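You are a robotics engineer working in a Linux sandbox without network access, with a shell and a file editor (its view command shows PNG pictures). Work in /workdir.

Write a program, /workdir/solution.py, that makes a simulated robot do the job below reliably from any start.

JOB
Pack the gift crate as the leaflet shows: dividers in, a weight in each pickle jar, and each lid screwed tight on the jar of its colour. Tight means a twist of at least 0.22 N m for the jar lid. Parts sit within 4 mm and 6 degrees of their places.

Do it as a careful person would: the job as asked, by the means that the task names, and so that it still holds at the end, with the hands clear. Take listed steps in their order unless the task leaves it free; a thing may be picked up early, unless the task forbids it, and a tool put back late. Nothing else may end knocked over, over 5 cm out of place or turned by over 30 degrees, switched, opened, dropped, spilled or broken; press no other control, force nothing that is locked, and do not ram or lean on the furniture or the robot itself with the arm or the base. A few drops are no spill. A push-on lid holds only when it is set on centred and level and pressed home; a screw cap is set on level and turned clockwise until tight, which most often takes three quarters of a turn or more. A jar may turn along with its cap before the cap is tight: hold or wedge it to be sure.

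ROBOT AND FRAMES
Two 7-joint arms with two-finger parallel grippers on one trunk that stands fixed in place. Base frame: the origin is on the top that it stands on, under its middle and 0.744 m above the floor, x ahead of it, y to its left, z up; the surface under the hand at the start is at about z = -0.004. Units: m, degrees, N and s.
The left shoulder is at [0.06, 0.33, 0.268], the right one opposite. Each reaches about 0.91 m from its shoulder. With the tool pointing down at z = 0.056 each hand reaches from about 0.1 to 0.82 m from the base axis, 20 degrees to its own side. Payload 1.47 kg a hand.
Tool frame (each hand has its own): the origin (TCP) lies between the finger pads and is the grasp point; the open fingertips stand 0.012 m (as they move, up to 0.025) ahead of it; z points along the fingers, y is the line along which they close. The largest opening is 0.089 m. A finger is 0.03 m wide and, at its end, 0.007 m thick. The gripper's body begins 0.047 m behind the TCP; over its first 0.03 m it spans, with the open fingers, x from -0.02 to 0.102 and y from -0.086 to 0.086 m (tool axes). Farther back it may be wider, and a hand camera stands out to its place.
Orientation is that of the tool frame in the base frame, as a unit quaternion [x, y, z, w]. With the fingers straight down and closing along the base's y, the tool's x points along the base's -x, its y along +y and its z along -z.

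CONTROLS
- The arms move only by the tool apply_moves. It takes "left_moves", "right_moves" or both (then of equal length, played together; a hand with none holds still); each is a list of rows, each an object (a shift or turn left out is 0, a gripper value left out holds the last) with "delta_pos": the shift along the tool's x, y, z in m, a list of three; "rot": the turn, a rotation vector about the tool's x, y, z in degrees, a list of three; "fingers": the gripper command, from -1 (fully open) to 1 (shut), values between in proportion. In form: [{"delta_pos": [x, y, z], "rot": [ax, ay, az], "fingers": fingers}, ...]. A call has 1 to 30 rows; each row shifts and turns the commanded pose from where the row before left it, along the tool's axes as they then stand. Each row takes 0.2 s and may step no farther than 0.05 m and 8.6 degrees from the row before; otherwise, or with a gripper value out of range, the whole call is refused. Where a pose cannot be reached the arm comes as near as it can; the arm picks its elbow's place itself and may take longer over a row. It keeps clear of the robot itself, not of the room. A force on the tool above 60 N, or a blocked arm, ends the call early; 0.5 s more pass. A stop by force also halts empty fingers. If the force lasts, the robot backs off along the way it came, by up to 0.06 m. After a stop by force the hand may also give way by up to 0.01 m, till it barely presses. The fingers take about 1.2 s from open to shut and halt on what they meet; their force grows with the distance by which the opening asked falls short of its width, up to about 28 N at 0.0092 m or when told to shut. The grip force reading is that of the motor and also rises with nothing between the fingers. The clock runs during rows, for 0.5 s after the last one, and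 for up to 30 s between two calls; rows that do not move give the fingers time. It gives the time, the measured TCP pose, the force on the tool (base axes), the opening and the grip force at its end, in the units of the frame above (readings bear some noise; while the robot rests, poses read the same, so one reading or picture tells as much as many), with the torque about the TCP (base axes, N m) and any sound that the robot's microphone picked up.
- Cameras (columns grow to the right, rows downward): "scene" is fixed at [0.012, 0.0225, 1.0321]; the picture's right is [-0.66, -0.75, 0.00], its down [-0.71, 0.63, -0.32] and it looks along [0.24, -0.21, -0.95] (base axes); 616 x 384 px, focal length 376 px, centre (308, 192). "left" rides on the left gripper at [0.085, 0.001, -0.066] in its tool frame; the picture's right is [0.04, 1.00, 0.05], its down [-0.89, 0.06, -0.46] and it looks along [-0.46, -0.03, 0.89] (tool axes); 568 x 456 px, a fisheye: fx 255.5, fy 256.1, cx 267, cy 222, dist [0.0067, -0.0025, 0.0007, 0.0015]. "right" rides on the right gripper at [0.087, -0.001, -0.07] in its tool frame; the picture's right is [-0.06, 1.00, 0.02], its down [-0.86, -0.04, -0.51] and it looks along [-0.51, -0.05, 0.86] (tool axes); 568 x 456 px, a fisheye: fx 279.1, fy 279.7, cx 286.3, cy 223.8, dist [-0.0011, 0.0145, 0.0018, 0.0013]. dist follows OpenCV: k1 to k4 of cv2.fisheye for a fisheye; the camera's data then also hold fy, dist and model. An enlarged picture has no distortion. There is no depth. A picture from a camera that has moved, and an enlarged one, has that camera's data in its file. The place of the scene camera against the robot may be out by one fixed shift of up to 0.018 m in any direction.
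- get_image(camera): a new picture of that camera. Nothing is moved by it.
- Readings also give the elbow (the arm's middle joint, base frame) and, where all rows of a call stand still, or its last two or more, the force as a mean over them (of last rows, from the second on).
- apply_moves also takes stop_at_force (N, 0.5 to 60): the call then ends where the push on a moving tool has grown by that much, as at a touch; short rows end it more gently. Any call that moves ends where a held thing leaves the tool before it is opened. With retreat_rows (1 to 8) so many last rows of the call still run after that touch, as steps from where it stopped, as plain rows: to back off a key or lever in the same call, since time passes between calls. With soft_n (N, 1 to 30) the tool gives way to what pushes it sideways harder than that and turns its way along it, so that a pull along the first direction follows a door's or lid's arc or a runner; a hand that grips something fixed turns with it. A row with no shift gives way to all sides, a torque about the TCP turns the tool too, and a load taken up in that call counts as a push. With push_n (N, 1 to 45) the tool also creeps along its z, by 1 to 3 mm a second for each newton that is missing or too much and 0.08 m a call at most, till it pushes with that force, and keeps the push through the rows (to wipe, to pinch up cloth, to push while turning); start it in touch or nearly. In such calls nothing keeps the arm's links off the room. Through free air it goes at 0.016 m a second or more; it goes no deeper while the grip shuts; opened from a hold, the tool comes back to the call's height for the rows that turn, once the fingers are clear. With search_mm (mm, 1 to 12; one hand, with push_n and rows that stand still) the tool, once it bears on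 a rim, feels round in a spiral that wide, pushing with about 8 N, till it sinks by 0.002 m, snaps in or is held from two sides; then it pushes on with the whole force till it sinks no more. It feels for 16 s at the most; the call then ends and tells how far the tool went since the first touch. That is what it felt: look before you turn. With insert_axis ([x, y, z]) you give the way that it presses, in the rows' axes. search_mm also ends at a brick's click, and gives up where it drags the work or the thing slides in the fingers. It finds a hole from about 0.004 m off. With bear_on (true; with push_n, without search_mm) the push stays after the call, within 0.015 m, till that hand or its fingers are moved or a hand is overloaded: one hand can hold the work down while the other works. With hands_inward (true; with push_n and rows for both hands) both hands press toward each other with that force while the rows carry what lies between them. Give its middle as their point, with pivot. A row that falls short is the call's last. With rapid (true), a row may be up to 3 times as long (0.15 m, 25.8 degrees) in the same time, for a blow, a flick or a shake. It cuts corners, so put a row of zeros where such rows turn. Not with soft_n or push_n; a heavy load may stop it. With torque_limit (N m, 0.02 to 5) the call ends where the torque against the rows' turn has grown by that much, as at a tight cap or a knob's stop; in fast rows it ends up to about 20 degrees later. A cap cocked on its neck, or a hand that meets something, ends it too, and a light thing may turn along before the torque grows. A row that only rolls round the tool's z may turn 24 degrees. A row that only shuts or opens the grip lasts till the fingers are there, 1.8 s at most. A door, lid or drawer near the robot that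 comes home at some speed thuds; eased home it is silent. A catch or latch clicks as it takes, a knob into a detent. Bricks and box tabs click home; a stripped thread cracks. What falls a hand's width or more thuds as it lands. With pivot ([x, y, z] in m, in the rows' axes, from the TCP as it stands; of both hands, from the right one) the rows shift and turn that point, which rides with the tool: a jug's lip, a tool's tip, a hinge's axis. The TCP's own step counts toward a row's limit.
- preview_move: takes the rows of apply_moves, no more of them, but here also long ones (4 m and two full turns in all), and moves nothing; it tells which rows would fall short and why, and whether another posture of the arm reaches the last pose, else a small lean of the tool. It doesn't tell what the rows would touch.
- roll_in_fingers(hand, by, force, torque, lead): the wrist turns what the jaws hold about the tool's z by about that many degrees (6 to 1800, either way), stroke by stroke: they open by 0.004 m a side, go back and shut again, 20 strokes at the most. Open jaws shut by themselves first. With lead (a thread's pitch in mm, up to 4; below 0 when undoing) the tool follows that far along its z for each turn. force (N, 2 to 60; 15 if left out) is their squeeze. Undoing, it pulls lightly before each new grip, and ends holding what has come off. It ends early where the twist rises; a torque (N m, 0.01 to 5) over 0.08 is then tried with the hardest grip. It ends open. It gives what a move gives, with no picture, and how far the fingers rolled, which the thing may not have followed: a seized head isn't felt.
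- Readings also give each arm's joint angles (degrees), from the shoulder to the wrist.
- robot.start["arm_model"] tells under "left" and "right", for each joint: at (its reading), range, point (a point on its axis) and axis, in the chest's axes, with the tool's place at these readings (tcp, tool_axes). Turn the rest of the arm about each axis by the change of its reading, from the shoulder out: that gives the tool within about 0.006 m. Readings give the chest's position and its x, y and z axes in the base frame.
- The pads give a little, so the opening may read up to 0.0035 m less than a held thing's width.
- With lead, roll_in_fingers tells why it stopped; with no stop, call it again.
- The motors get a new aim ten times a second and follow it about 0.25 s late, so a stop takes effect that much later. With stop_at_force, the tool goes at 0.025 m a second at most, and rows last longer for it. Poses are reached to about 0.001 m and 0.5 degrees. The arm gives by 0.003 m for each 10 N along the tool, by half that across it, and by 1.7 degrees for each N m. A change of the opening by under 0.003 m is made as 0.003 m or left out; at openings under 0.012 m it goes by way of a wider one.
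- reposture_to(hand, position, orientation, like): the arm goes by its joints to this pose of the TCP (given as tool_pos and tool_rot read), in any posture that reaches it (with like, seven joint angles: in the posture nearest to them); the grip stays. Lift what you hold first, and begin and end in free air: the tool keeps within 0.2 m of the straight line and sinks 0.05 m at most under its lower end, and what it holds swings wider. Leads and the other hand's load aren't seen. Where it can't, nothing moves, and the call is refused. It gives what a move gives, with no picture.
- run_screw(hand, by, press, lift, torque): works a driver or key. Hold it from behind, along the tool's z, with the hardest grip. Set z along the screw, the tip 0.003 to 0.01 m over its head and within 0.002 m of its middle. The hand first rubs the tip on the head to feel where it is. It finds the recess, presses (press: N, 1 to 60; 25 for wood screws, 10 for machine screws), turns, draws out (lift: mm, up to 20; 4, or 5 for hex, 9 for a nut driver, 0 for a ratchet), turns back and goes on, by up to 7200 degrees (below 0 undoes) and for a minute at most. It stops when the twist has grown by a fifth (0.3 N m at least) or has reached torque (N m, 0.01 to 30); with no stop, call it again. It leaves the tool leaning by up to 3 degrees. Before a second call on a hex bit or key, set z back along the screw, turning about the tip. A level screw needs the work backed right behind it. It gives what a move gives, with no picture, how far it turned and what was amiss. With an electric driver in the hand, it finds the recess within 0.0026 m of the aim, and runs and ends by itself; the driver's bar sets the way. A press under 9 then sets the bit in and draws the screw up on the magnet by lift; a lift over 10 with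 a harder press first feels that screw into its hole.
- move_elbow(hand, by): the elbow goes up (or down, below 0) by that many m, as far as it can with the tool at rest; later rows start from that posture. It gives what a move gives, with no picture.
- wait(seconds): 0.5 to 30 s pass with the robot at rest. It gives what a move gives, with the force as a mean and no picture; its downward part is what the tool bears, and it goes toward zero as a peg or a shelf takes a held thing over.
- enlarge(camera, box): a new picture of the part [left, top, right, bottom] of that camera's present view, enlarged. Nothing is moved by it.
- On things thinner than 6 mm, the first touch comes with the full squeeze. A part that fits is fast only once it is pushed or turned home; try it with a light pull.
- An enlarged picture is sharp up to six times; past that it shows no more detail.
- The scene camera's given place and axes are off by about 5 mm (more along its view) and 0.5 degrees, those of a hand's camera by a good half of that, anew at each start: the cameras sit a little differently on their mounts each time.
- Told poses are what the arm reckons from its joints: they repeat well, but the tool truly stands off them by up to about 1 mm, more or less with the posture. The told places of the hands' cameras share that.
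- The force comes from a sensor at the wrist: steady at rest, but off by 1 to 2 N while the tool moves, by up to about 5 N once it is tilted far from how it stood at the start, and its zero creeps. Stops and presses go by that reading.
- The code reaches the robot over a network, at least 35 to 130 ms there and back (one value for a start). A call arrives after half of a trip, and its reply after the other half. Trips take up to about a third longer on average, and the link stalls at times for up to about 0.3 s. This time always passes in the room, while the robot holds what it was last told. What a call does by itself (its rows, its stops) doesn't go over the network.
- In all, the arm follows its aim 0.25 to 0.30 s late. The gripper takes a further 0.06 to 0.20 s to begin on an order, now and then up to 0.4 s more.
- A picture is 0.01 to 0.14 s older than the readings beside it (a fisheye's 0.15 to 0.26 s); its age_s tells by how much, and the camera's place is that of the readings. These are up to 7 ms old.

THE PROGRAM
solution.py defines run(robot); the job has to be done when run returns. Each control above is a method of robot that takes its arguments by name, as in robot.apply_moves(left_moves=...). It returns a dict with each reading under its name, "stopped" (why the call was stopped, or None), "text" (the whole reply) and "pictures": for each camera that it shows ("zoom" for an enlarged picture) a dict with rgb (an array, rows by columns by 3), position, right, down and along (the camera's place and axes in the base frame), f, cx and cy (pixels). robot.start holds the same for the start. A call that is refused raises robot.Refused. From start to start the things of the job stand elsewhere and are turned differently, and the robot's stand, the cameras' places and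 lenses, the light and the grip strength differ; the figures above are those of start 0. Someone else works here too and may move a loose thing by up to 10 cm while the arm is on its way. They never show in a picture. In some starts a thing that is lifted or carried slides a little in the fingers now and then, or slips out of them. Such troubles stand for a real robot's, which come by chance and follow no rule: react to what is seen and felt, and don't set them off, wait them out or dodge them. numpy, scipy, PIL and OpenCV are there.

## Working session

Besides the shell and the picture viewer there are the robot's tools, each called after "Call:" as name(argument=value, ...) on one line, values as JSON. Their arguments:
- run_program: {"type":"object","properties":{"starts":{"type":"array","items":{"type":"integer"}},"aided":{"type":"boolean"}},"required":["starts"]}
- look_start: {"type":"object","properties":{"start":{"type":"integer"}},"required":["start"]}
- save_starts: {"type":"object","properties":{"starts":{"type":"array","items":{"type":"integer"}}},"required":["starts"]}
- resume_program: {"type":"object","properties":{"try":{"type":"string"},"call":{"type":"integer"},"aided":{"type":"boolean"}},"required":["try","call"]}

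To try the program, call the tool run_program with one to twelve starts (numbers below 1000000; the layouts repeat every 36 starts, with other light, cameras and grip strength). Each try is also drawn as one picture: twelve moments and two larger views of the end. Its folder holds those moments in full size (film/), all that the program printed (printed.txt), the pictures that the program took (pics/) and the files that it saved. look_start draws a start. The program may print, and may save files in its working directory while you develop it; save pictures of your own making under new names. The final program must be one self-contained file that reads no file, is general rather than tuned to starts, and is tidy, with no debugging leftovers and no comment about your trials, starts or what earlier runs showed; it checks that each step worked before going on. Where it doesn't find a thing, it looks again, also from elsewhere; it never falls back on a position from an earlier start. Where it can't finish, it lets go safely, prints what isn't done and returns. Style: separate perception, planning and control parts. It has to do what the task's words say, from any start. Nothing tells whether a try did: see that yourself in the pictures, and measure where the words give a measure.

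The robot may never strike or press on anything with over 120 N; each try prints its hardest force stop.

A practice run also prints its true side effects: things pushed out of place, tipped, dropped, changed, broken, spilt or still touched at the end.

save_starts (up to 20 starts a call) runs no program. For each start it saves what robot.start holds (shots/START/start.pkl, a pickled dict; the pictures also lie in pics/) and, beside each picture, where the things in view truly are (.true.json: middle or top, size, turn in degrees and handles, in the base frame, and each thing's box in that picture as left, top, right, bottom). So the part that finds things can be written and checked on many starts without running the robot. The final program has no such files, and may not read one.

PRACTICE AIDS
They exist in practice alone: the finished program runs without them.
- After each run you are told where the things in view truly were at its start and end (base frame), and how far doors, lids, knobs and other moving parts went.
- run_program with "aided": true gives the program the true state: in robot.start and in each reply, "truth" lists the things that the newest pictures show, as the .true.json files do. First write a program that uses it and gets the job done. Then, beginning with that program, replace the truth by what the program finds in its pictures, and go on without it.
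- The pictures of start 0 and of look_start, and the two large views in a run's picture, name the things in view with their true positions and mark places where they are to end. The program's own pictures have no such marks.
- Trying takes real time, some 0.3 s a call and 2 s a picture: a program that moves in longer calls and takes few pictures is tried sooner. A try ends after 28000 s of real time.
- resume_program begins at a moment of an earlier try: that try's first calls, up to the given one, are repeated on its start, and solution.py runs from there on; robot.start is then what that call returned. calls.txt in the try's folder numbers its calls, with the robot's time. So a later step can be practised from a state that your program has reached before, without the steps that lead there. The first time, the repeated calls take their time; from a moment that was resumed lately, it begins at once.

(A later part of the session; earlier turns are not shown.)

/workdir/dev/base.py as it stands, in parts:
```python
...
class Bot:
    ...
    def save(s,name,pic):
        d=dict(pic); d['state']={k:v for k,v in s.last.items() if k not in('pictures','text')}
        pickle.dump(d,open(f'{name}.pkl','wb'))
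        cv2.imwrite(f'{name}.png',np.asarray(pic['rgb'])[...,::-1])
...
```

Call:
run_program(starts=[267,268,269,270,271,272,274,275,276,277,278,279])

```text
start 267: the program ran to its end; ended at 1726 s after 1036 calls; force stops 0; side effects: none; picture: runs/036_start267/film.png
truly, at the start (base frame, m): long divider middle [0.47, 0.043, 0.029], turned 86.0 degrees; short divider middle [0.431, 0.045, 0.029], turned 86.0 degrees; chilli pickle jar middle [0.274, -0.062, 0.047], turned 155.0 degrees; pickle weight middle [0.235, 0.213, 0.015], turned -129.0 degrees; lime pickle jar middle [0.369, -0.069, 0.047], turned -11.0 degrees; pickle weight middle [0.205, -0.1, 0.015], turned -105.0 degrees; garlic pickle jar middle [0.405, 0.193, 0.047], turned 41.0 degrees; pickle weight middle [0.376, 0.308, 0.015], turned 105.0 degrees; mango pickle jar middle [0.287, 0.273, 0.047], turned 44.0 degrees; pickle weight middle [0.262, -0.268, 0.015], turned 53.0 degrees; jar lid middle [0.398, 0.401, 0.013], turned -174.0 degrees; jar lid middle [0.439, -0.255, 0.013], turned -13.0 degrees; jar lid middle [0.501, 0.325, 0.013], turned -134.0 degrees; jar lid middle [0.349, -0.163, 0.013], turned -154.0 degrees; gift crate middle [0.326, 0.053, 0.028], turned -94.0 degrees; pickle crate leaflet middle [0.6, 0.033, 0.122], turned -94.0 degrees
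truly, at the end (base frame, m): long divider middle [0.33, 0.054, 0.035], turned 83.0 degrees; short divider middle [0.331, 0.055, 0.035], turned 173.0 degrees; chilli pickle jar middle [0.361, 0.078, 0.053], turned 173.0 degrees; pickle weight middle [0.362, 0.079, 0.082], turned -123.0 degrees; lime pickle jar middle [0.3, 0.031, 0.053], turned -8.0 degrees; pickle weight middle [0.298, 0.031, 0.082], turned -84.0 degrees; garlic pickle jar middle [0.307, 0.084, 0.053], turned 81.0 degrees; pickle weight middle [0.354, 0.024, 0.082], turned 91.0 degrees; mango pickle jar middle [0.354, 0.025, 0.053], turned -11.0 degrees; pickle weight middle [0.307, 0.085, 0.082], turned 129.0 degrees; jar lid middle [0.361, 0.078, 0.09], turned 35.0 degrees; jar lid middle [0.3, 0.031, 0.09], turned 15.0 degrees; jar lid middle [0.307, 0.084, 0.09], turned 87.0 degrees; jar lid middle [0.354, 0.025, 0.09], turned -145.0 degrees; striped towel middle [0.261, -0.456, 0.011], its own corners [[0.257, -0.405, -0.003], [0.149, -0.525, -0.003], [0.364, -0.584, -0.003], [0.352, -0.325, -0.003]], 36% lying open; checked napkin middle [0.338, 0.632, 0.008], its own corners [[0.372, 0.666, -0.005], [0.422, 0.58, -0.005], [0.303, 0.513, -0.005], [0.257, 0.744, -0.004]], 36% lying open
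Trying again: the weight has to be taken straight from above.
The red lid is tight at 0.61 N m.
The green lid is tight at 0.67 N m.
The purple lid is tight at 0.69 N m.
The yellow lid is tight at 0.74 N m.
The crate is packed and all lids are tight.

start 268: the program ran to its end; ended at 1707 s after 1005 calls; force stops 0; side effects: none; picture: runs/036_start268/film.png
truly, at the start (base frame, m): long divider middle [0.477, 0.029, 0.025], turned 83.0 degrees; short divider middle [0.437, 0.034, 0.025], turned 83.0 degrees; garlic pickle jar middle [0.464, 0.157, 0.043], turned -176.0 degrees; pickle weight middle [0.323, 0.191, 0.012], turned 131.0 degrees; lime pickle jar middle [0.197, -0.085, 0.043], turned 39.0 degrees; pickle weight middle [0.236, -0.161, 0.012], turned -2.0 degrees; mango pickle jar middle [0.252, 0.258, 0.043], turned 72.0 degrees; pickle weight middle [0.359, 0.352, 0.012], turned -113.0 degrees; chilli pickle jar middle [0.4, -0.074, 0.043], turned 138.0 degrees; pickle weight middle [0.203, -0.276, 0.012], turned -92.0 degrees; jar lid middle [0.456, 0.24, 0.01], turned 32.0 degrees; jar lid middle [0.448, -0.265, 0.01], turned -57.0 degrees; jar lid middle [0.51, 0.376, 0.01], turned 114.0 degrees; jar lid middle [0.297, -0.252, 0.01], turned 31.0 degrees; pickle crate leaflet middle [0.602, 0.015, 0.119], turned -97.0 degrees; gift crate middle [0.33, 0.046, 0.024], turned -97.0 degrees
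truly, at the end (base frame, m): long divider middle [0.329, 0.045, 0.031], turned 82.0 degrees; short divider middle [0.33, 0.045, 0.031], turned 172.0 degrees; garlic pickle jar middle [0.361, 0.068, 0.049], turned 170.0 degrees; pickle weight middle [0.306, 0.077, 0.077], turned 137.0 degrees; lime pickle jar middle [0.297, 0.021, 0.049], turned 82.0 degrees; pickle weight middle [0.361, 0.069, 0.077], turned 38.0 degrees; mango pickle jar middle [0.306, 0.076, 0.049], turned 80.0 degrees; pickle weight middle [0.353, 0.014, 0.077], turned -128.0 degrees; chilli pickle jar middle [0.352, 0.014, 0.049], turned 168.0 degrees; pickle weight middle [0.298, 0.02, 0.077], turned -62.0 degrees; jar lid middle [0.361, 0.068, 0.085], turned 20.0 degrees; jar lid middle [0.297, 0.021, 0.085], turned -9.0 degrees; jar lid middle [0.306, 0.076, 0.085], turned 87.0 degrees; jar lid middle [0.352, 0.014, 0.085], turned 75.0 degrees; striped towel middle [0.242, -0.458, 0.01], its own corners [[0.241, -0.408, -0.006], [0.129, -0.522, -0.005], [0.334, -0.585, -0.002], [0.338, -0.335, -0.005]], 34% lying open; checked napkin middle [0.363, 0.619, 0.006], its own corners [[0.394, 0.656, -0.008], [0.431, 0.567, -0.008], [0.342, 0.539, -0.008], [0.295, 0.741, -0.007]], 32% lying open
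Trying again: the weight has to be taken straight from above.
The purple lid is tight at 0.37 N m.
The green lid is tight at 0.40 N m.
The yellow lid is tight at 0.30 N m.
The red lid is tight at 0.45 N m.
The crate is packed and all lids are tight.

start 269: the program ran to its end; ended at 1855 s after 1030 calls; force stops 0; side effects: none; picture: runs/036_start269/film.png
truly, at the start (base frame, m): long divider middle [0.445, 0.067, 0.029], turned 87.0 degrees; short divider middle [0.419, 0.067, 0.029], turned 88.0 degrees; lime pickle jar middle [0.366, 0.235, 0.046], turned -75.0 degrees; pickle weight middle [0.237, 0.232, 0.016], turned -16.0 degrees; mango pickle jar middle [0.236, -0.064, 0.046], turned -143.0 degrees; pickle weight middle [0.256, -0.117, 0.016], turned 71.0 degrees; chilli pickle jar middle [0.288, 0.198, 0.046], turned -26.0 degrees; pickle weight middle [0.446, 0.38, 0.016], turned 141.0 degrees; garlic pickle jar middle [0.412, -0.076, 0.046], turned 39.0 degrees; pickle weight middle [0.253, -0.253, 0.016], turned -4.0 degrees; jar lid middle [0.286, 0.346, 0.014], turned -23.0 degrees; jar lid middle [0.308, -0.272, 0.014], turned -159.0 degrees; jar lid middle [0.451, -0.22, 0.014], turned -81.0 degrees; jar lid middle [0.447, 0.324, 0.014], turned -121.0 degrees; gift crate middle [0.314, 0.07, 0.028], turned -92.0 degrees; pickle crate leaflet middle [0.578, 0.062, 0.118], turned -92.0 degrees
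truly, at the end (base frame, m): long divider middle [0.317, 0.07, 0.034], turned 86.0 degrees; short divider middle [0.318, 0.07, 0.034], turned 176.0 degrees; lime pickle jar middle [0.346, 0.096, 0.051], turned -95.0 degrees; pickle weight middle [0.291, 0.098, 0.079], turned -7.0 degrees; mango pickle jar middle [0.289, 0.044, 0.051], turned 176.0 degrees; pickle weight middle [0.346, 0.096, 0.079], turned 111.0 degrees; chilli pickle jar middle [0.293, 0.099, 0.051], turned -6.0 degrees; pickle weight middle [0.341, 0.04, 0.079], turned 119.0 degrees; garlic pickle jar middle [0.342, 0.041, 0.051], turned -8.0 degrees; pickle weight middle [0.289, 0.044, 0.079], turned 36.0 degrees; jar lid middle [0.346, 0.096, 0.086], turned -50.0 degrees; jar lid middle [0.289, 0.044, 0.086], turned 159.0 degrees; jar lid middle [0.293, 0.099, 0.086], turned -125.0 degrees; jar lid middle [0.342, 0.041, 0.086], turned -151.0 degrees; striped towel middle [0.271, -0.416, 0.013], its own corners [[0.264, -0.371, -0.002], [0.169, -0.494, -0.001], [0.385, -0.525, 0.0], [0.362, -0.296, -0.001]], 35% lying open; checked napkin middle [0.294, 0.62, 0.009], its own corners [[0.35, 0.667, -0.003], [0.363, 0.589, 0.002], [0.295, 0.479, -0.003], [0.21, 0.71, -0.003]], 37% lying open
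Trying again: the yellow jar is no longer where it was seen.
Trying again: the weight has to be taken straight from above.
The green lid is tight at 0.68 N m.
The yellow lid is tight at 0.41 N m.
The red lid is tight at 0.71 N m.
The purple lid is tight at 0.67 N m.
The crate is packed and all lids are tight.

start 270: the program ran to its end; ended at 1744 s after 1056 calls; force stops 0; side effects: none; picture: runs/036_start270/film.png
truly, at the start (base frame, m): long divider middle [0.442, -0.123, 0.03], turned 88.0 degrees; short divider middle [0.388, -0.123, 0.03], turned 88.0 degrees; chilli pickle jar middle [0.393, -0.225, 0.047], turned 80.0 degrees; pickle weight middle [0.259, 0.105, 0.018], turned 116.0 degrees; lime pickle jar middle [0.398, 0.02, 0.047], turned -102.0 degrees; pickle weight middle [0.164, -0.262, 0.018], turned -103.0 degrees; garlic pickle jar middle [0.219, 0.036, 0.047], turned 77.0 degrees; pickle weight middle [0.422, 0.223, 0.018], turned -33.0 degrees; mango pickle jar middle [0.248, -0.304, 0.047], turned -88.0 degrees; pickle weight middle [0.231, -0.39, 0.018], turned 24.0 degrees; jar lid middle [0.417, -0.376, 0.016], turned 44.0 degrees; jar lid middle [0.346, 0.19, 0.016], turned 170.0 degrees; jar lid middle [0.398, 0.129, 0.016], turned 161.0 degrees; jar lid middle [0.316, -0.397, 0.016], turned 15.0 degrees; pickle crate leaflet middle [0.555, -0.147, 0.124], turned -92.0 degrees; gift crate middle [0.28, -0.12, 0.03], turned -92.0 degrees
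truly, at the end (base frame, m): long divider middle [0.279, -0.121, 0.036], turned 83.0 degrees; short divider middle [0.28, -0.121, 0.036], turned -7.0 degrees; chilli pickle jar middle [0.311, -0.098, 0.052], turned 83.0 degrees; pickle weight middle [0.256, -0.091, 0.08], turned 62.0 degrees; lime pickle jar middle [0.247, -0.145, 0.052], turned -97.0 degrees; pickle weight middle [0.311, -0.098, 0.08], turned -129.0 degrees; garlic pickle jar middle [0.256, -0.09, 0.052], turned 80.0 degrees; pickle weight middle [0.304, -0.152, 0.08], turned -120.0 degrees; mango pickle jar middle [0.303, -0.152, 0.052], turned -12.0 degrees; pickle weight middle [0.247, -0.146, 0.08], turned 147.0 degrees; jar lid middle [0.311, -0.098, 0.087], turned -134.0 degrees; jar lid middle [0.247, -0.145, 0.087], turned 160.0 degrees; jar lid middle [0.256, -0.09, 0.087], turned 148.0 degrees; jar lid middle [0.303, -0.152, 0.087], turned 167.0 degrees; checked napkin middle [0.268, 0.448, 0.013], its own corners [[0.303, 0.494, -0.001], [0.336, 0.401, 0.026], [0.265, 0.302, 0.0], [0.182, 0.527, 0.002]], 34% lying open; striped towel middle [0.239, -0.622, 0.017], its own corners [[0.234, -0.574, 0.001], [0.137, -0.702, 0.001], [0.356, -0.709, 0.001], [0.334, -0.502, 0.002]], 33% lying open
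Trying again: the weight has to be taken straight from above.
Trying again: the weight has to be taken straight from above.
The red lid is tight at 0.64 N m.
The green lid is tight at 0.57 N m.
The purple lid is tight at 0.60 N m.
The yellow lid is tight at 0.37 N m.
The crate is packed and all lids are tight.

start 271: the program ran to its end; ended at 1625 s after 980 calls; force stops 0; side effects: none; picture: runs/036_start271/film.png
truly, at the start (base frame, m): long divider middle [0.56, -0.047, 0.027], turned 99.0 degrees; short divider middle [0.513, -0.044, 0.027], turned 103.0 degrees; chilli pickle jar middle [0.392, -0.203, 0.046], turned -129.0 degrees; pickle weight middle [0.352, 0.102, 0.013], turned 12.0 degrees; garlic pickle jar middle [0.49, -0.205, 0.046], turned -2.0 degrees; pickle weight middle [0.394, -0.265, 0.013], turned 5.0 degrees; mango pickle jar middle [0.274, 0.085, 0.046], turned 171.0 degrees; pickle weight middle [0.401, 0.209, 0.013], turned -79.0 degrees; lime pickle jar middle [0.412, 0.12, 0.046], turned 75.0 degrees; pickle weight middle [0.422, -0.437, 0.013], turned 63.0 degrees; jar lid middle [0.633, -0.364, 0.011], turned -152.0 degrees; jar lid middle [0.382, 0.36, -0.001], turned -95.0 degrees; jar lid middle [0.455, 0.248, 0.011], turned 9.0 degrees; jar lid middle [0.571, -0.289, 0.011], turned -161.0 degrees; gift crate middle [0.417, -0.058, 0.026], turned -80.0 degrees; pickle crate board middle [0.427, -0.057, 0.004], turned -80.0 degrees
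truly, at the end (base frame, m): long divider middle [0.422, -0.055, 0.033], turned 98.0 degrees; short divider middle [0.423, -0.054, 0.033], turned 8.0 degrees; chilli pickle jar middle [0.447, -0.021, 0.052], turned -83.0 degrees; pickle weight middle [0.399, -0.09, 0.083], turned -57.0 degrees; garlic pickle jar middle [0.398, -0.088, 0.052], turned 6.0 degrees; mango pickle jar middle [0.39, -0.03, 0.052], turned -174.0 degrees; pickle weight middle [0.446, -0.02, 0.083], turned -146.0 degrees; lime pickle jar middle [0.455, -0.079, 0.052], turned 4.0 degrees; pickle weight middle [0.455, -0.08, 0.083], turned 84.0 degrees; jar lid middle [0.447, -0.021, 0.091], turned -129.0 degrees; jar lid middle [0.398, -0.088, 0.091], turned 5.0 degrees; jar lid middle [0.39, -0.03, 0.091], turned 110.0 degrees; jar lid middle [0.455, -0.079, 0.091], turned -139.0 degrees; checked napkin middle [0.271, 0.572, 0.008], its own corners [[0.301, 0.607, -0.008], [0.368, 0.546, -0.002], [0.262, 0.464, -0.008], [0.165, 0.663, -0.007]], 33% lying open; striped towel middle [0.486, -0.627, 0.012], its own corners [[0.471, -0.574, -0.007], [0.389, -0.737, -0.006], [0.621, -0.705, -0.006], [0.571, -0.473, -0.006]], 33% lying open
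The red lid is tight at 0.60 N m.
The purple lid is tight at 0.57 N m.
Trying again: the yellow lid is no longer where it was seen.
Trying again: the yellow lid is no longer where it was seen.
The yellow lid is tight at 0.42 N m.
The green lid is tight at 0.72 N m.
The crate is packed and all lids are tight.

start 272: the program ran to its end; ended at 1630 s after 971 calls; force stops 0; side effects: none; picture: runs/036_start272/film.png
truly, at the start (base frame, m): long divider middle [0.41, -0.01, 0.026], turned 82.0 degrees; short divider middle [0.475, 0.001, 0.026], turned 93.0 degrees; chilli pickle jar middle [0.423, -0.239, 0.045], turned -30.0 degrees; pickle weight middle [0.282, 0.21, 0.012], turned 54.0 degrees; garlic pickle jar middle [0.288, -0.149, 0.045], turned 92.0 degrees; pickle weight middle [0.299, -0.246, 0.012], turned 19.0 degrees; mango pickle jar middle [0.204, 0.178, 0.045], turned -168.0 degrees; pickle weight middle [0.301, 0.277, 0.012], turned 104.0 degrees; lime pickle jar middle [0.363, 0.187, 0.045], turned -159.0 degrees; pickle weight middle [0.232, -0.264, 0.012], turned -90.0 degrees; jar lid middle [0.397, -0.316, 0.01], turned 154.0 degrees; jar lid middle [0.295, 0.353, 0.01], turned -44.0 degrees; jar lid middle [0.509, -0.28, 0.01], turned 6.0 degrees; jar lid middle [0.424, 0.364, 0.01], turned 77.0 degrees; pickle crate leaflet middle [0.621, 0.008, 0.132], turned -87.0 degrees; gift crate middle [0.315, -0.007, 0.025], turned -87.0 degrees
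truly, at the end (base frame, m): long divider middle [0.318, -0.006, 0.032], turned 90.0 degrees; short divider middle [0.319, -0.006, 0.032], turned 1.0 degrees; chilli pickle jar middle [0.348, 0.023, 0.051], turned -1.0 degrees; pickle weight middle [0.288, -0.038, 0.082], turned -8.0 degrees; garlic pickle jar middle [0.288, -0.037, 0.051], turned 90.0 degrees; pickle weight middle [0.29, 0.023, 0.082], turned 89.0 degrees; mango pickle jar middle [0.289, 0.023, 0.051], turned 88.0 degrees; pickle weight middle [0.349, 0.023, 0.082], turned 27.0 degrees; lime pickle jar middle [0.348, -0.036, 0.051], turned 176.0 degrees; pickle weight middle [0.347, -0.035, 0.082], turned -77.0 degrees; jar lid middle [0.348, 0.023, 0.09], turned -117.0 degrees; jar lid middle [0.288, -0.037, 0.09], turned -139.0 degrees; jar lid middle [0.289, 0.023, 0.09], turned 34.0 degrees; jar lid middle [0.348, -0.036, 0.09], turned -18.0 degrees; striped towel middle [0.306, -0.576, 0.011], its own corners [[0.301, -0.517, -0.007], [0.2, -0.671, -0.007], [0.423, -0.661, -0.007], [0.41, -0.444, -0.006]], 32% lying open; checked napkin middle [0.253, 0.636, 0.004], its own corners [[0.282, 0.666, -0.009], [0.348, 0.604, -0.001], [0.204, 0.535, -0.008], [0.157, 0.744, -0.008]], 36% lying open
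Trying again: the weight has to be taken straight from above.
Looking for the weight, which slipped out of the fingers.
The red lid is tight at 0.38 N m.
The purple lid is tight at 0.44 N m.
The yellow lid is tight at 0.97 N m.
The green lid is tight at 0.97 N m.
The crate is packed and all lids are tight.

start 274: the program ran to its end; ended at 1785 s after 1042 calls; force stops 0; side effects: none; picture: runs/036_start274/film.png
truly, at the start (base frame, m): long divider middle [0.495, -0.044, 0.033], turned 79.0 degrees; short divider middle [0.456, -0.036, 0.033], turned 79.0 degrees; chilli pickle jar middle [0.293, -0.182, 0.051], turned 150.0 degrees; pickle weight middle [0.327, 0.203, 0.019], turned -176.0 degrees; garlic pickle jar middle [0.301, 0.125, 0.051], turned -100.0 degrees; pickle weight middle [0.236, -0.164, 0.019], turned 179.0 degrees; mango pickle jar middle [0.415, 0.122, 0.051], turned 55.0 degrees; pickle weight middle [0.435, 0.358, 0.008], turned 69.0 degrees; lime pickle jar middle [0.419, -0.168, 0.051], turned 18.0 degrees; pickle weight middle [0.264, -0.305, 0.019], turned -46.0 degrees; jar lid middle [0.436, -0.33, 0.017], turned -54.0 degrees; jar lid middle [0.548, 0.289, 0.017], turned 178.0 degrees; jar lid middle [0.564, 0.21, 0.017], turned 115.0 degrees; jar lid middle [0.309, -0.271, 0.017], turned 161.0 degrees; gift crate middle [0.351, -0.015, 0.032], turned -101.0 degrees; pickle crate board middle [0.36, -0.017, 0.011], turned -101.0 degrees
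truly, at the end (base frame, m): long divider middle [0.354, -0.018, 0.039], turned 77.0 degrees; short divider middle [0.354, -0.018, 0.039], turned -13.0 degrees; chilli pickle jar middle [0.387, 0.002, 0.057], turned 165.0 degrees; pickle weight middle [0.334, 0.014, 0.087], turned -167.0 degrees; garlic pickle jar middle [0.321, -0.039, 0.057], turned -102.0 degrees; pickle weight middle [0.386, 0.002, 0.087], turned -102.0 degrees; mango pickle jar middle [0.334, 0.014, 0.057], turned 74.0 degrees; pickle weight middle [0.375, -0.051, 0.087], turned 49.0 degrees; lime pickle jar middle [0.374, -0.05, 0.057], turned 73.0 degrees; pickle weight middle [0.32, -0.039, 0.087], turned -11.0 degrees; jar lid middle [0.387, 0.002, 0.094], turned -5.0 degrees; jar lid middle [0.321, -0.039, 0.094], turned 141.0 degrees; jar lid middle [0.334, 0.014, 0.094], turned 43.0 degrees; jar lid middle [0.374, -0.05, 0.094], turned -166.0 degrees; checked napkin middle [0.432, 0.56, 0.013], its own corners [[0.488, 0.595, -0.001], [0.509, 0.489, 0.012], [0.369, 0.423, -0.001], [0.368, 0.682, 0.0]], 39% lying open; striped towel middle [0.215, -0.513, 0.019], its own corners [[0.221, -0.46, 0.001], [0.102, -0.569, 0.001], [0.302, -0.623, 0.002], [0.199, -0.449, 0.053]], 26% lying open
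Trying again: the weight has to be taken straight from above.
Looking for the weight, which slipped out of the fingers.
Trying again: the weight for the red jar does not sit in its place.
The red lid is tight at 0.42 N m.
The purple lid is tight at 0.37 N m.
The yellow lid is tight at 0.52 N m.
The green lid is tight at 0.45 N m.
The crate is packed and all lids are tight.

start 275: the program ran to its end; ended at 1625 s after 1003 calls; force stops 0; side effects: none; picture: runs/036_start275/film.png
truly, at the start (base frame, m): long divider middle [0.466, 0.001, 0.023], turned 83.0 degrees; short divider middle [0.414, 0.017, 0.023], turned 79.0 degrees; lime pickle jar middle [0.278, -0.137, 0.04], turned 11.0 degrees; pickle weight middle [0.314, 0.133, 0.011], turned 58.0 degrees; chilli pickle jar middle [0.415, 0.15, 0.04], turned 51.0 degrees; pickle weight middle [0.22, -0.18, 0.011], turned -34.0 degrees; garlic pickle jar middle [0.213, -0.087, 0.04], turned 176.0 degrees; pickle weight middle [0.452, 0.308, 0.011], turned 99.0 degrees; mango pickle jar middle [0.23, 0.166, 0.04], turned -113.0 degrees; pickle weight middle [0.225, -0.304, 0.011], turned -136.0 degrees; jar lid middle [0.402, -0.209, 0.009], turned -167.0 degrees; jar lid middle [0.514, 0.307, 0.009], turned -154.0 degrees; jar lid middle [0.375, 0.271, 0.009], turned -166.0 degrees; jar lid middle [0.414, -0.334, 0.009], turned 2.0 degrees; pickle crate leaflet middle [0.585, -0.013, 0.115], turned -97.0 degrees; gift crate middle [0.32, 0.018, 0.023], turned -97.0 degrees
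truly, at the end (base frame, m): long divider middle [0.322, 0.017, 0.029], turned 82.0 degrees; short divider middle [0.322, 0.017, 0.029], turned 172.0 degrees; lime pickle jar middle [0.353, 0.041, 0.045], turned -8.0 degrees; pickle weight middle [0.352, 0.041, 0.073], turned -25.0 degrees; chilli pickle jar middle [0.291, -0.007, 0.045], turned -10.0 degrees; pickle weight middle [0.298, 0.049, 0.073], turned 23.0 degrees; garlic pickle jar middle [0.299, 0.048, 0.045], turned 170.0 degrees; pickle weight middle [0.29, -0.007, 0.073], turned -1.0 degrees; mango pickle jar middle [0.345, -0.013, 0.045], turned -102.0 degrees; pickle weight middle [0.344, -0.013, 0.073], turned -114.0 degrees; jar lid middle [0.353, 0.041, 0.079], turned 174.0 degrees; jar lid middle [0.291, -0.007, 0.079], turned 171.0 degrees; jar lid middle [0.299, 0.048, 0.079], turned 171.0 degrees; jar lid middle [0.345, -0.013, 0.079], turned 55.0 degrees; striped towel middle [0.237, -0.471, 0.007], its own corners [[0.229, -0.424, -0.006], [0.124, -0.533, -0.006], [0.324, -0.607, -0.005], [0.335, -0.351, -0.004]], 37% lying open; checked napkin middle [0.35, 0.572, 0.003], its own corners [[0.407, 0.615, -0.007], [0.42, 0.533, 0.003], [0.349, 0.43, -0.008], [0.276, 0.668, -0.007]], 36% lying open
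Trying again: the weight has to be taken straight from above.
Trying again: the green lid is no longer where it was seen.
The green lid is tight at 0.63 N m.
The red lid is tight at 0.88 N m.
The purple lid is tight at 0.75 N m.
The yellow lid is tight at 0.54 N m.
The crate is packed and all lids are tight.

start 276: the program ran to its end; ended at 1655 s after 987 calls; force stops 0; side effects: none; picture: runs/036_start276/film.png
truly, at the start (base frame, m): long divider middle [0.437, 0.008, 0.033], turned 86.0 degrees; short divider middle [0.413, 0.034, 0.033], turned 83.0 degrees; chilli pickle jar middle [0.221, 0.238, 0.05], turned -89.0 degrees; pickle weight middle [0.222, 0.16, 0.02], turned -37.0 degrees; lime pickle jar middle [0.361, 0.237, 0.05], turned -103.0 degrees; pickle weight middle [0.257, -0.159, 0.02], turned 176.0 degrees; garlic pickle jar middle [0.314, -0.09, 0.05], turned 94.0 degrees; pickle weight middle [0.318, 0.378, 0.02], turned -104.0 degrees; mango pickle jar middle [0.232, -0.079, 0.05], turned 161.0 degrees; pickle weight middle [0.243, -0.22, 0.02], turned -63.0 degrees; jar lid middle [0.426, 0.247, 0.017], turned 49.0 degrees; jar lid middle [0.362, -0.31, 0.017], turned -50.0 degrees; jar lid middle [0.463, 0.376, 0.017], turned -178.0 degrees; jar lid middle [0.25, -0.278, 0.017], turned -42.0 degrees; pickle crate leaflet middle [0.578, 0.015, 0.125], turned -97.0 degrees; gift crate middle [0.309, 0.047, 0.032], turned -97.0 degrees
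truly, at the end (base frame, m): long divider middle [0.312, 0.048, 0.038], turned 79.0 degrees; short divider middle [0.312, 0.047, 0.038], turned 169.0 degrees; chilli pickle jar middle [0.343, 0.068, 0.056], turned -103.0 degrees; pickle weight middle [0.279, 0.025, 0.085], turned -36.0 degrees; lime pickle jar middle [0.28, 0.025, 0.056], turned 168.0 degrees; pickle weight middle [0.292, 0.078, 0.085], turned -149.0 degrees; garlic pickle jar middle [0.291, 0.078, 0.056], turned 77.0 degrees; pickle weight middle [0.333, 0.017, 0.085], turned -132.0 degrees; mango pickle jar middle [0.333, 0.016, 0.056], turned 164.0 degrees; pickle weight middle [0.342, 0.068, 0.085], turned -4.0 degrees; jar lid middle [0.343, 0.068, 0.092], turned 54.0 degrees; jar lid middle [0.28, 0.025, 0.092], turned 34.0 degrees; jar lid middle [0.291, 0.078, 0.092], turned 171.0 degrees; jar lid middle [0.333, 0.016, 0.092], turned -2.0 degrees; striped towel middle [0.223, -0.448, 0.016], its own corners [[0.218, -0.4, 0.001], [0.109, -0.516, 0.002], [0.327, -0.532, 0.002], [0.335, -0.34, 0.003]], 36% lying open; checked napkin middle [0.349, 0.617, 0.015], its own corners [[0.389, 0.658, 0.0], [0.412, 0.561, 0.0], [0.332, 0.493, 0.002], [0.272, 0.715, 0.001]], 33% lying open
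The red lid is tight at 0.67 N m.
The green lid is tight at 0.35 N m.
The purple lid is tight at 0.61 N m.
Trying again: the yellow lid has to be taken straight from above.
The yellow lid is tight at 0.39 N m.
The crate is packed and all lids are tight.

start 277: the program ran to its end; ended at 1775 s after 1033 calls; force stops 0; side effects: none; picture: runs/036_start277/film.png
truly, at the start (base frame, m): long divider middle [0.504, 0.032, 0.031], turned 97.0 degrees; short divider middle [0.461, 0.027, 0.031], turned -58.0 degrees; chilli pickle jar middle [0.399, -0.108, 0.05], turned 127.0 degrees; pickle weight middle [0.242, 0.239, 0.016], turned 125.0 degrees; garlic pickle jar middle [0.407, 0.175, 0.05], turned -30.0 degrees; pickle weight middle [0.285, -0.205, 0.016], turned 137.0 degrees; lime pickle jar middle [0.211, 0.115, 0.05], turned 139.0 degrees; pickle weight middle [0.351, 0.373, 0.016], turned 143.0 degrees; mango pickle jar middle [0.247, -0.153, 0.05], turned 60.0 degrees; pickle weight middle [0.333, -0.4, 0.009], turned 173.0 degrees; jar lid middle [0.443, 0.358, 0.014], turned -115.0 degrees; jar lid middle [0.337, 0.295, 0.014], turned -12.0 degrees; jar lid middle [0.542, -0.385, 0.007], turned 150.0 degrees; jar lid middle [0.506, -0.216, 0.014], turned 107.0 degrees; gift crate middle [0.345, 0.014, 0.03], turned -83.0 degrees; pickle crate board middle [0.355, 0.015, 0.007], turned -83.0 degrees
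truly, at the end (base frame, m): long divider middle [0.351, 0.016, 0.037], turned 94.0 degrees; short divider middle [0.352, 0.017, 0.037], turned 5.0 degrees; chilli pickle jar middle [0.378, 0.048, 0.057], turned 93.0 degrees; pickle weight middle [0.32, 0.044, 0.089], turned 139.0 degrees; garlic pickle jar middle [0.324, -0.016, 0.057], turned -88.0 degrees; pickle weight middle [0.377, 0.05, 0.089], turned 108.0 degrees; lime pickle jar middle [0.32, 0.044, 0.057], turned 92.0 degrees; pickle weight middle [0.384, -0.011, 0.089], turned 39.0 degrees; mango pickle jar middle [0.383, -0.011, 0.057], turned 0.0 degrees; pickle weight middle [0.326, -0.015, 0.089], turned 172.0 degrees; jar lid middle [0.378, 0.048, 0.097], turned -158.0 degrees; jar lid middle [0.324, -0.016, 0.097], turned -57.0 degrees; jar lid middle [0.32, 0.044, 0.097], turned -2.0 degrees; jar lid middle [0.383, -0.011, 0.097], turned 136.0 degrees; striped towel middle [0.373, -0.559, 0.016], its own corners [[0.367, -0.502, -0.004], [0.281, -0.661, -0.003], [0.483, -0.635, -0.003], [0.339, -0.521, 0.06]], 24% lying open; checked napkin middle [0.239, 0.655, 0.009], its own corners [[0.263, 0.69, -0.006], [0.34, 0.634, 0.001], [0.238, 0.538, -0.004], [0.138, 0.757, -0.005]], 33% lying open
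Trying again: the green jar is no longer where it was seen.
The red lid is tight at 0.50 N m.
The purple lid is tight at 0.81 N m.
The green lid is tight at 0.44 N m.
The yellow lid is tight at 0.71 N m.
The crate is packed and all lids are tight.

start 278: the program ran to its end; ended at 1656 s after 984 calls; force stops 0; side effects: none; picture: runs/036_start278/film.png
truly, at the start (base frame, m): long divider middle [0.555, -0.096, 0.03], turned 82.0 degrees; short divider middle [0.51, -0.09, 0.03], turned -73.0 degrees; garlic pickle jar middle [0.347, 0.067, 0.05], turned 83.0 degrees; pickle weight middle [0.281, 0.131, 0.016], turned 171.0 degrees; lime pickle jar middle [0.405, -0.279, 0.05], turned 7.0 degrees; pickle weight middle [0.336, -0.223, 0.016], turned -59.0 degrees; mango pickle jar middle [0.248, -0.187, 0.05], turned -122.0 degrees; pickle weight middle [0.401, 0.247, 0.016], turned 149.0 degrees; chilli pickle jar middle [0.502, 0.14, 0.05], turned 106.0 degrees; pickle weight middle [0.321, -0.432, 0.016], turned -36.0 degrees; jar lid middle [0.583, 0.328, 0.009], turned -121.0 degrees; jar lid middle [0.426, -0.466, 0.013], turned 10.0 degrees; jar lid middle [0.594, 0.22, 0.013], turned 72.0 degrees; jar lid middle [0.534, -0.427, 0.013], turned 76.0 degrees; gift crate middle [0.39, -0.074, 0.029], turned -98.0 degrees; pickle crate leaflet middle [0.695, -0.114, 0.136], turned -98.0 degrees
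truly, at the end (base frame, m): long divider middle [0.392, -0.07, 0.037], turned 79.0 degrees; short divider middle [0.392, -0.07, 0.037], turned 169.0 degrees; garlic pickle jar middle [0.429, -0.047, 0.056], turned 79.0 degrees; pickle weight middle [0.429, -0.049, 0.088], turned -154.0 degrees; lime pickle jar middle [0.354, -0.096, 0.056], turned 78.0 degrees; pickle weight middle [0.367, -0.034, 0.088], turned 23.0 degrees; mango pickle jar middle [0.368, -0.034, 0.056], turned -103.0 degrees; pickle weight middle [0.353, -0.096, 0.088], turned 65.0 degrees; chilli pickle jar middle [0.416, -0.107, 0.056], turned 74.0 degrees; pickle weight middle [0.415, -0.106, 0.088], turned -37.0 degrees; jar lid middle [0.429, -0.047, 0.096], turned 57.0 degrees; jar lid middle [0.354, -0.096, 0.096], turned 97.0 degrees; jar lid middle [0.368, -0.034, 0.096], turned -24.0 degrees; jar lid middle [0.416, -0.107, 0.096], turned 158.0 degrees; checked napkin middle [0.44, 0.573, 0.008], its own corners [[0.48, 0.608, -0.006], [0.527, 0.526, 0.004], [0.437, 0.443, -0.005], [0.356, 0.686, -0.005]], 33% lying open; striped towel middle [0.28, -0.637, 0.015], its own corners [[0.285, -0.584, -0.004], [0.159, -0.712, -0.004], [0.397, -0.751, -0.003], [0.287, -0.557, 0.038]], 29% lying open
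The purple lid is tight at 0.59 N m.
The green lid is tight at 0.66 N m.
The yellow lid is tight at 0.46 N m.
The red lid is tight at 0.48 N m.
The crate is packed and all lids are tight.

start 279: the program ran to its end; ended at 1797 s after 1034 calls; force stops 0; side effects: none; picture: runs/036_start279/film.png
truly, at the start (base frame, m): long divider middle [0.565, 0.048, 0.034], turned 81.0 degrees; short divider middle [0.493, 0.061, 0.034], turned 80.0 degrees; garlic pickle jar middle [0.295, -0.079, 0.053], turned 36.0 degrees; pickle weight middle [0.35, 0.34, 0.02], turned -106.0 degrees; lime pickle jar middle [0.577, 0.232, 0.053], turned 173.0 degrees; pickle weight middle [0.299, -0.142, 0.02], turned -88.0 degrees; mango pickle jar middle [0.411, -0.101, 0.053], turned 17.0 degrees; pickle weight middle [0.487, 0.384, 0.02], turned -129.0 degrees; chilli pickle jar middle [0.381, 0.21, 0.053], turned 162.0 degrees; pickle weight middle [0.306, -0.297, 0.02], turned -49.0 degrees; jar lid middle [0.412, -0.275, 0.017], turned -34.0 degrees; jar lid middle [0.501, -0.241, 0.017], turned 21.0 degrees; jar lid middle [0.581, 0.328, 0.017], turned 2.0 degrees; jar lid middle [0.47, 0.492, 0.012], turned 161.0 degrees; gift crate middle [0.403, 0.074, 0.033], turned -99.0 degrees; pickle crate board middle [0.413, 0.073, 0.011], turned -99.0 degrees
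truly, at the end (base frame, m): long divider middle [0.407, 0.078, 0.04], turned 77.0 degrees; short divider middle [0.408, 0.078, 0.04], turned 167.0 degrees; garlic pickle jar middle [0.444, 0.1, 0.059], turned -15.0 degrees; pickle weight middle [0.443, 0.099, 0.09], turned -120.0 degrees; lime pickle jar middle [0.37, 0.054, 0.059], turned 167.0 degrees; pickle weight middle [0.384, 0.114, 0.09], turned -62.0 degrees; mango pickle jar middle [0.385, 0.114, 0.059], turned -15.0 degrees; pickle weight middle [0.37, 0.052, 0.09], turned -142.0 degrees; chilli pickle jar middle [0.43, 0.042, 0.059], turned 73.0 degrees; pickle weight middle [0.429, 0.042, 0.09], turned 65.0 degrees; jar lid middle [0.444, 0.1, 0.098], turned 43.0 degrees; jar lid middle [0.37, 0.054, 0.098], turned 161.0 degrees; jar lid middle [0.385, 0.114, 0.098], turned 5.0 degrees; jar lid middle [0.43, 0.042, 0.098], turned 12.0 degrees; striped towel middle [0.269, -0.484, 0.023], its own corners [[0.283, -0.434, 0.0], [0.155, -0.559, 0.001], [0.363, -0.599, 0.004], [0.235, -0.449, 0.07]], 23% lying open; checked napkin middle [0.475, 0.72, 0.012], its own corners [[0.519, 0.743, -0.002], [0.551, 0.65, 0.007], [0.425, 0.568, -0.002], [0.405, 0.842, -0.001]], 37% lying open
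Trying again: the weight is no longer where it was seen.
The purple lid is tight at 0.54 N m.
The green lid is tight at 0.68 N m.
The yellow lid is tight at 0.40 N m.
The red lid is tight at 0.67 N m.
The crate is packed and all lids are tight.
```

```bash
cd /workdir && ls -d runs/036* && ls runs/036_start271 runs/036_start271/film && wc -l solution.py && python3 -c "import ast;ast.parse(open('solution.py').read());print('ok')" && grep -n "open(\|DEV\|truth" solution.py | head
```

```text
runs/036_start267
runs/036_start268
runs/036_start269
runs/036_start270
runs/036_start271
runs/036_start272
runs/036_start274
runs/036_start275
runs/036_start276
runs/036_start277
runs/036_start278
runs/036_start279
runs/036_start271:
calls.txt
film
film.png
pics
printed.txt
solution.py

runs/036_start271/film:
00_0s.png
01_57s.png
02_101s.png
03_157s.png
04_251s.png
05_386s.png
06_535s.png
07_783s.png
08_917s.png
09_1135s.png
10_1329s.png
11_1625s.png
1808 solution.py
ok
```

View /workdir/runs/036_start271/film.png

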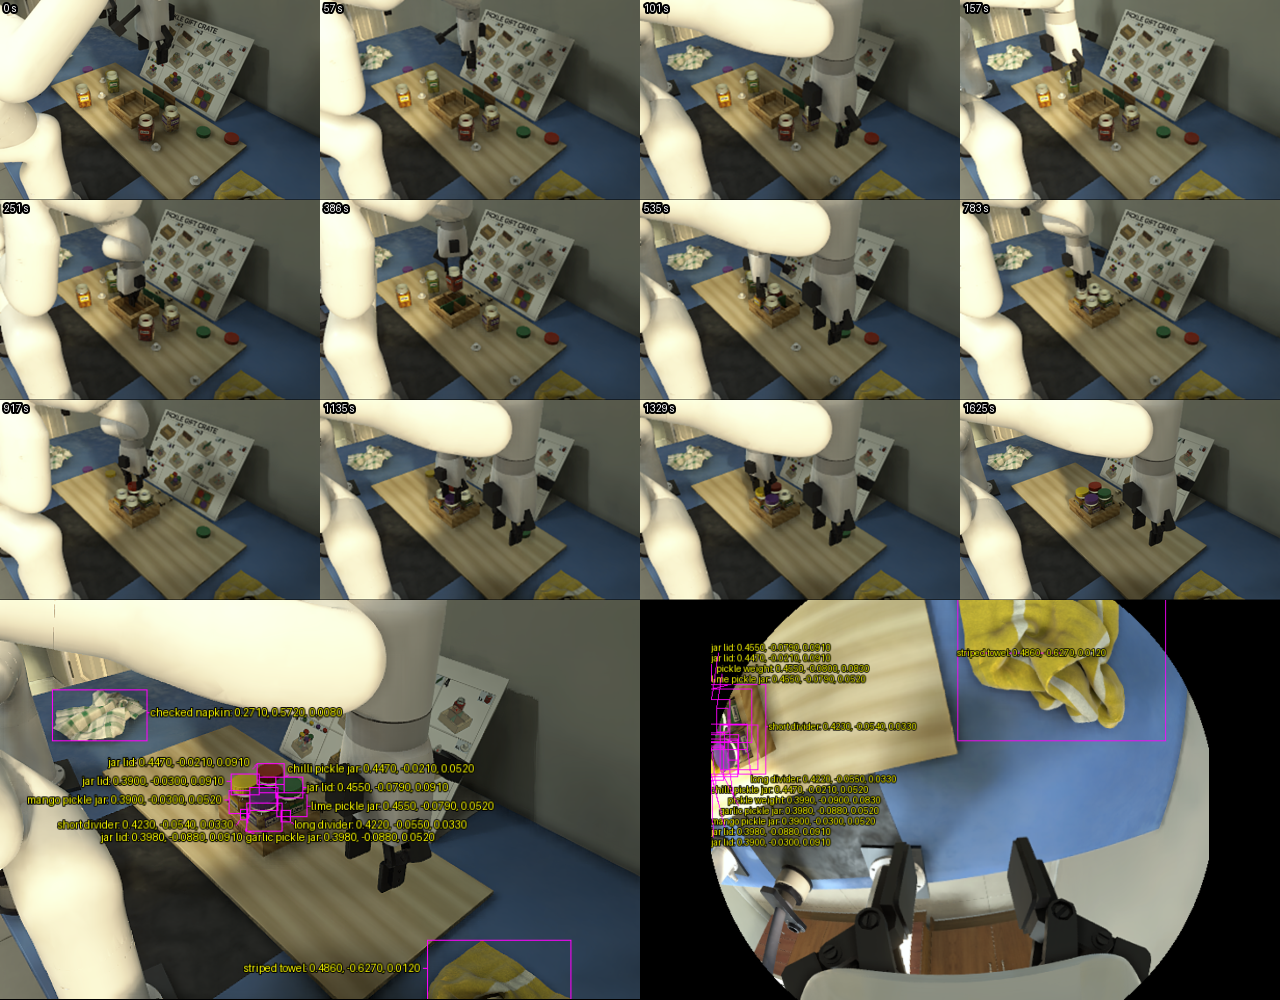

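```bash
cd /workdir && cmp solution.py runs/036_start271/solution.py && echo same; for d in runs/036_*; do echo "== $d"; tail -n 25 $d/printed.txt; done
```

```text
same
== runs/036_start267
Trying again: the weight has to be taken straight from above.
The red lid is tight at 0.61 N m.
The green lid is tight at 0.67 N m.
The purple lid is tight at 0.69 N m.
The yellow lid is tight at 0.74 N m.
The crate is packed and all lids are tight.
== runs/036_start268
Trying again: the weight has to be taken straight from above.
The purple lid is tight at 0.37 N m.
The green lid is tight at 0.40 N m.
The yellow lid is tight at 0.30 N m.
The red lid is tight at 0.45 N m.
The crate is packed and all lids are tight.
== runs/036_start269
Trying again: the yellow jar is no longer where it was seen.
Trying again: the weight has to be taken straight from above.
The green lid is tight at 0.68 N m.
The yellow lid is tight at 0.41 N m.
The red lid is tight at 0.71 N m.
The purple lid is tight at 0.67 N m.
The crate is packed and all lids are tight.
== runs/036_start270
Trying again: the weight has to be taken straight from above.
Trying again: the weight has to be taken straight from above.
The red lid is tight at 0.64 N m.
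The green lid is tight at 0.57 N m.
The purple lid is tight at 0.60 N m.
The yellow lid is tight at 0.37 N m.
The crate is packed and all lids are tight.
== runs/036_start271
The red lid is tight at 0.60 N m.
The purple lid is tight at 0.57 N m.
Trying again: the yellow lid is no longer where it was seen.
Trying again: the yellow lid is no longer where it was seen.
The yellow lid is tight at 0.42 N m.
The green lid is tight at 0.72 N m.
The crate is packed and all lids are tight.
== runs/036_start272
Trying again: the weight has to be taken straight from above.
Looking for the weight, which slipped out of the fingers.
The red lid is tight at 0.38 N m.
The purple lid is tight at 0.44 N m.
The yellow lid is tight at 0.97 N m.
The green lid is tight at 0.97 N m.
The crate is packed and all lids are tight.
== runs/036_start274
Trying again: the weight has to be taken straight from above.
Looking for the weight, which slipped out of the fingers.
Trying again: the weight for the red jar does not sit in its place.
The red lid is tight at 0.42 N m.
The purple lid is tight at 0.37 N m.
The yellow lid is tight at 0.52 N m.
The green lid is tight at 0.45 N m.
The crate is packed and all lids are tight.
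== runs/036_start275
Trying again: the weight has to be taken straight from above.
Trying again: the green lid is no longer where it was seen.
The green lid is tight at 0.63 N m.
The red lid is tight at 0.88 N m.
The purple lid is tight at 0.75 N m.
The yellow lid is tight at 0.54 N m.
The crate is packed and all lids are tight.
== runs/036_start276
The red lid is tight at 0.67 N m.
The green lid is tight at 0.35 N m.
The purple lid is tight at 0.61 N m.
Trying again: the yellow lid has to be taken straight from above.
The yellow lid is tight at 0.39 N m.
The crate is packed and all lids are tight.
== runs/036_start277
Trying again: the green jar is no longer where it was seen.
The red lid is tight at 0.50 N m.
The purple lid is tight at 0.81 N m.
The green lid is tight at 0.44 N m.
The yellow lid is tight at 0.71 N m.
The crate is packed and all lids are tight.
== runs/036_start278
The purple lid is tight at 0.59 N m.
The green lid is tight at 0.66 N m.
The yellow lid is tight at 0.46 N m.
The red lid is tight at 0.48 N m.
The crate is packed and all lids are tight.
== runs/036_start279
Trying again: the weight is no longer where it was seen.
The purple lid is tight at 0.54 N m.
The green lid is tight at 0.68 N m.
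The yellow lid is tight at 0.40 N m.
The red lid is tight at 0.67 N m.
The crate is packed and all lids are tight.
```

```bash
cd /workdir && python3 - <<'E'
import glob
from PIL import Image, ImageDraw
ds=sorted(glob.glob('runs/036_*'))
for k in range(3):
    rows=[]
    for d in ds[4*k:4*k+4]:
        fs=sorted(glob.glob(d+'/film/*.png'))
        ims=[Image.open(fs[i]).convert('RGB') for i in (0,-1)]
        rows.append((d,ims))
    w,h=rows[0][1][0].size
    S=Image.new('RGB',(2*w,4*h))
    for r,(d,ims) in enumerate(rows):
        for c,im in enumerate(ims):
            S.paste(im,(c*w,r*h))
        ImageDraw.Draw(S).text((5,r*h+20),d,fill=(255,0,0))
    S.save(f'/tmp/sheet{k}.png'); print(S.size)
E
ls runs/036_start271/pics | head -30; ls runs/036_start271/pics | tail
```

```text
(1280, 1600)
(1280, 1600)
(1280, 1600)
000_left.json
000_left.png
000_right.json
000_right.png
000_scene.json
000_scene.png
011_right.json
011_right.png
015_zoom.json
015_zoom.png
019_zoom.json
019_zoom.png
022_zoom.json
022_zoom.png
026_zoom.json
026_zoom.png
030_zoom.json
030_zoom.png
033_zoom.json
033_zoom.png
037_zoom.json
037_zoom.png
040_zoom.json
040_zoom.png
049_zoom.json
049_zoom.png
052_zoom.json
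052_zoom.png
056_zoom.json
056_zoom.png
966_zoom.json
966_zoom.png
971_zoom.json
971_zoom.png
977_zoom.json
977_zoom.png
980_zoom.json
980_zoom.png
982_zoom.json
982_zoom.png
```

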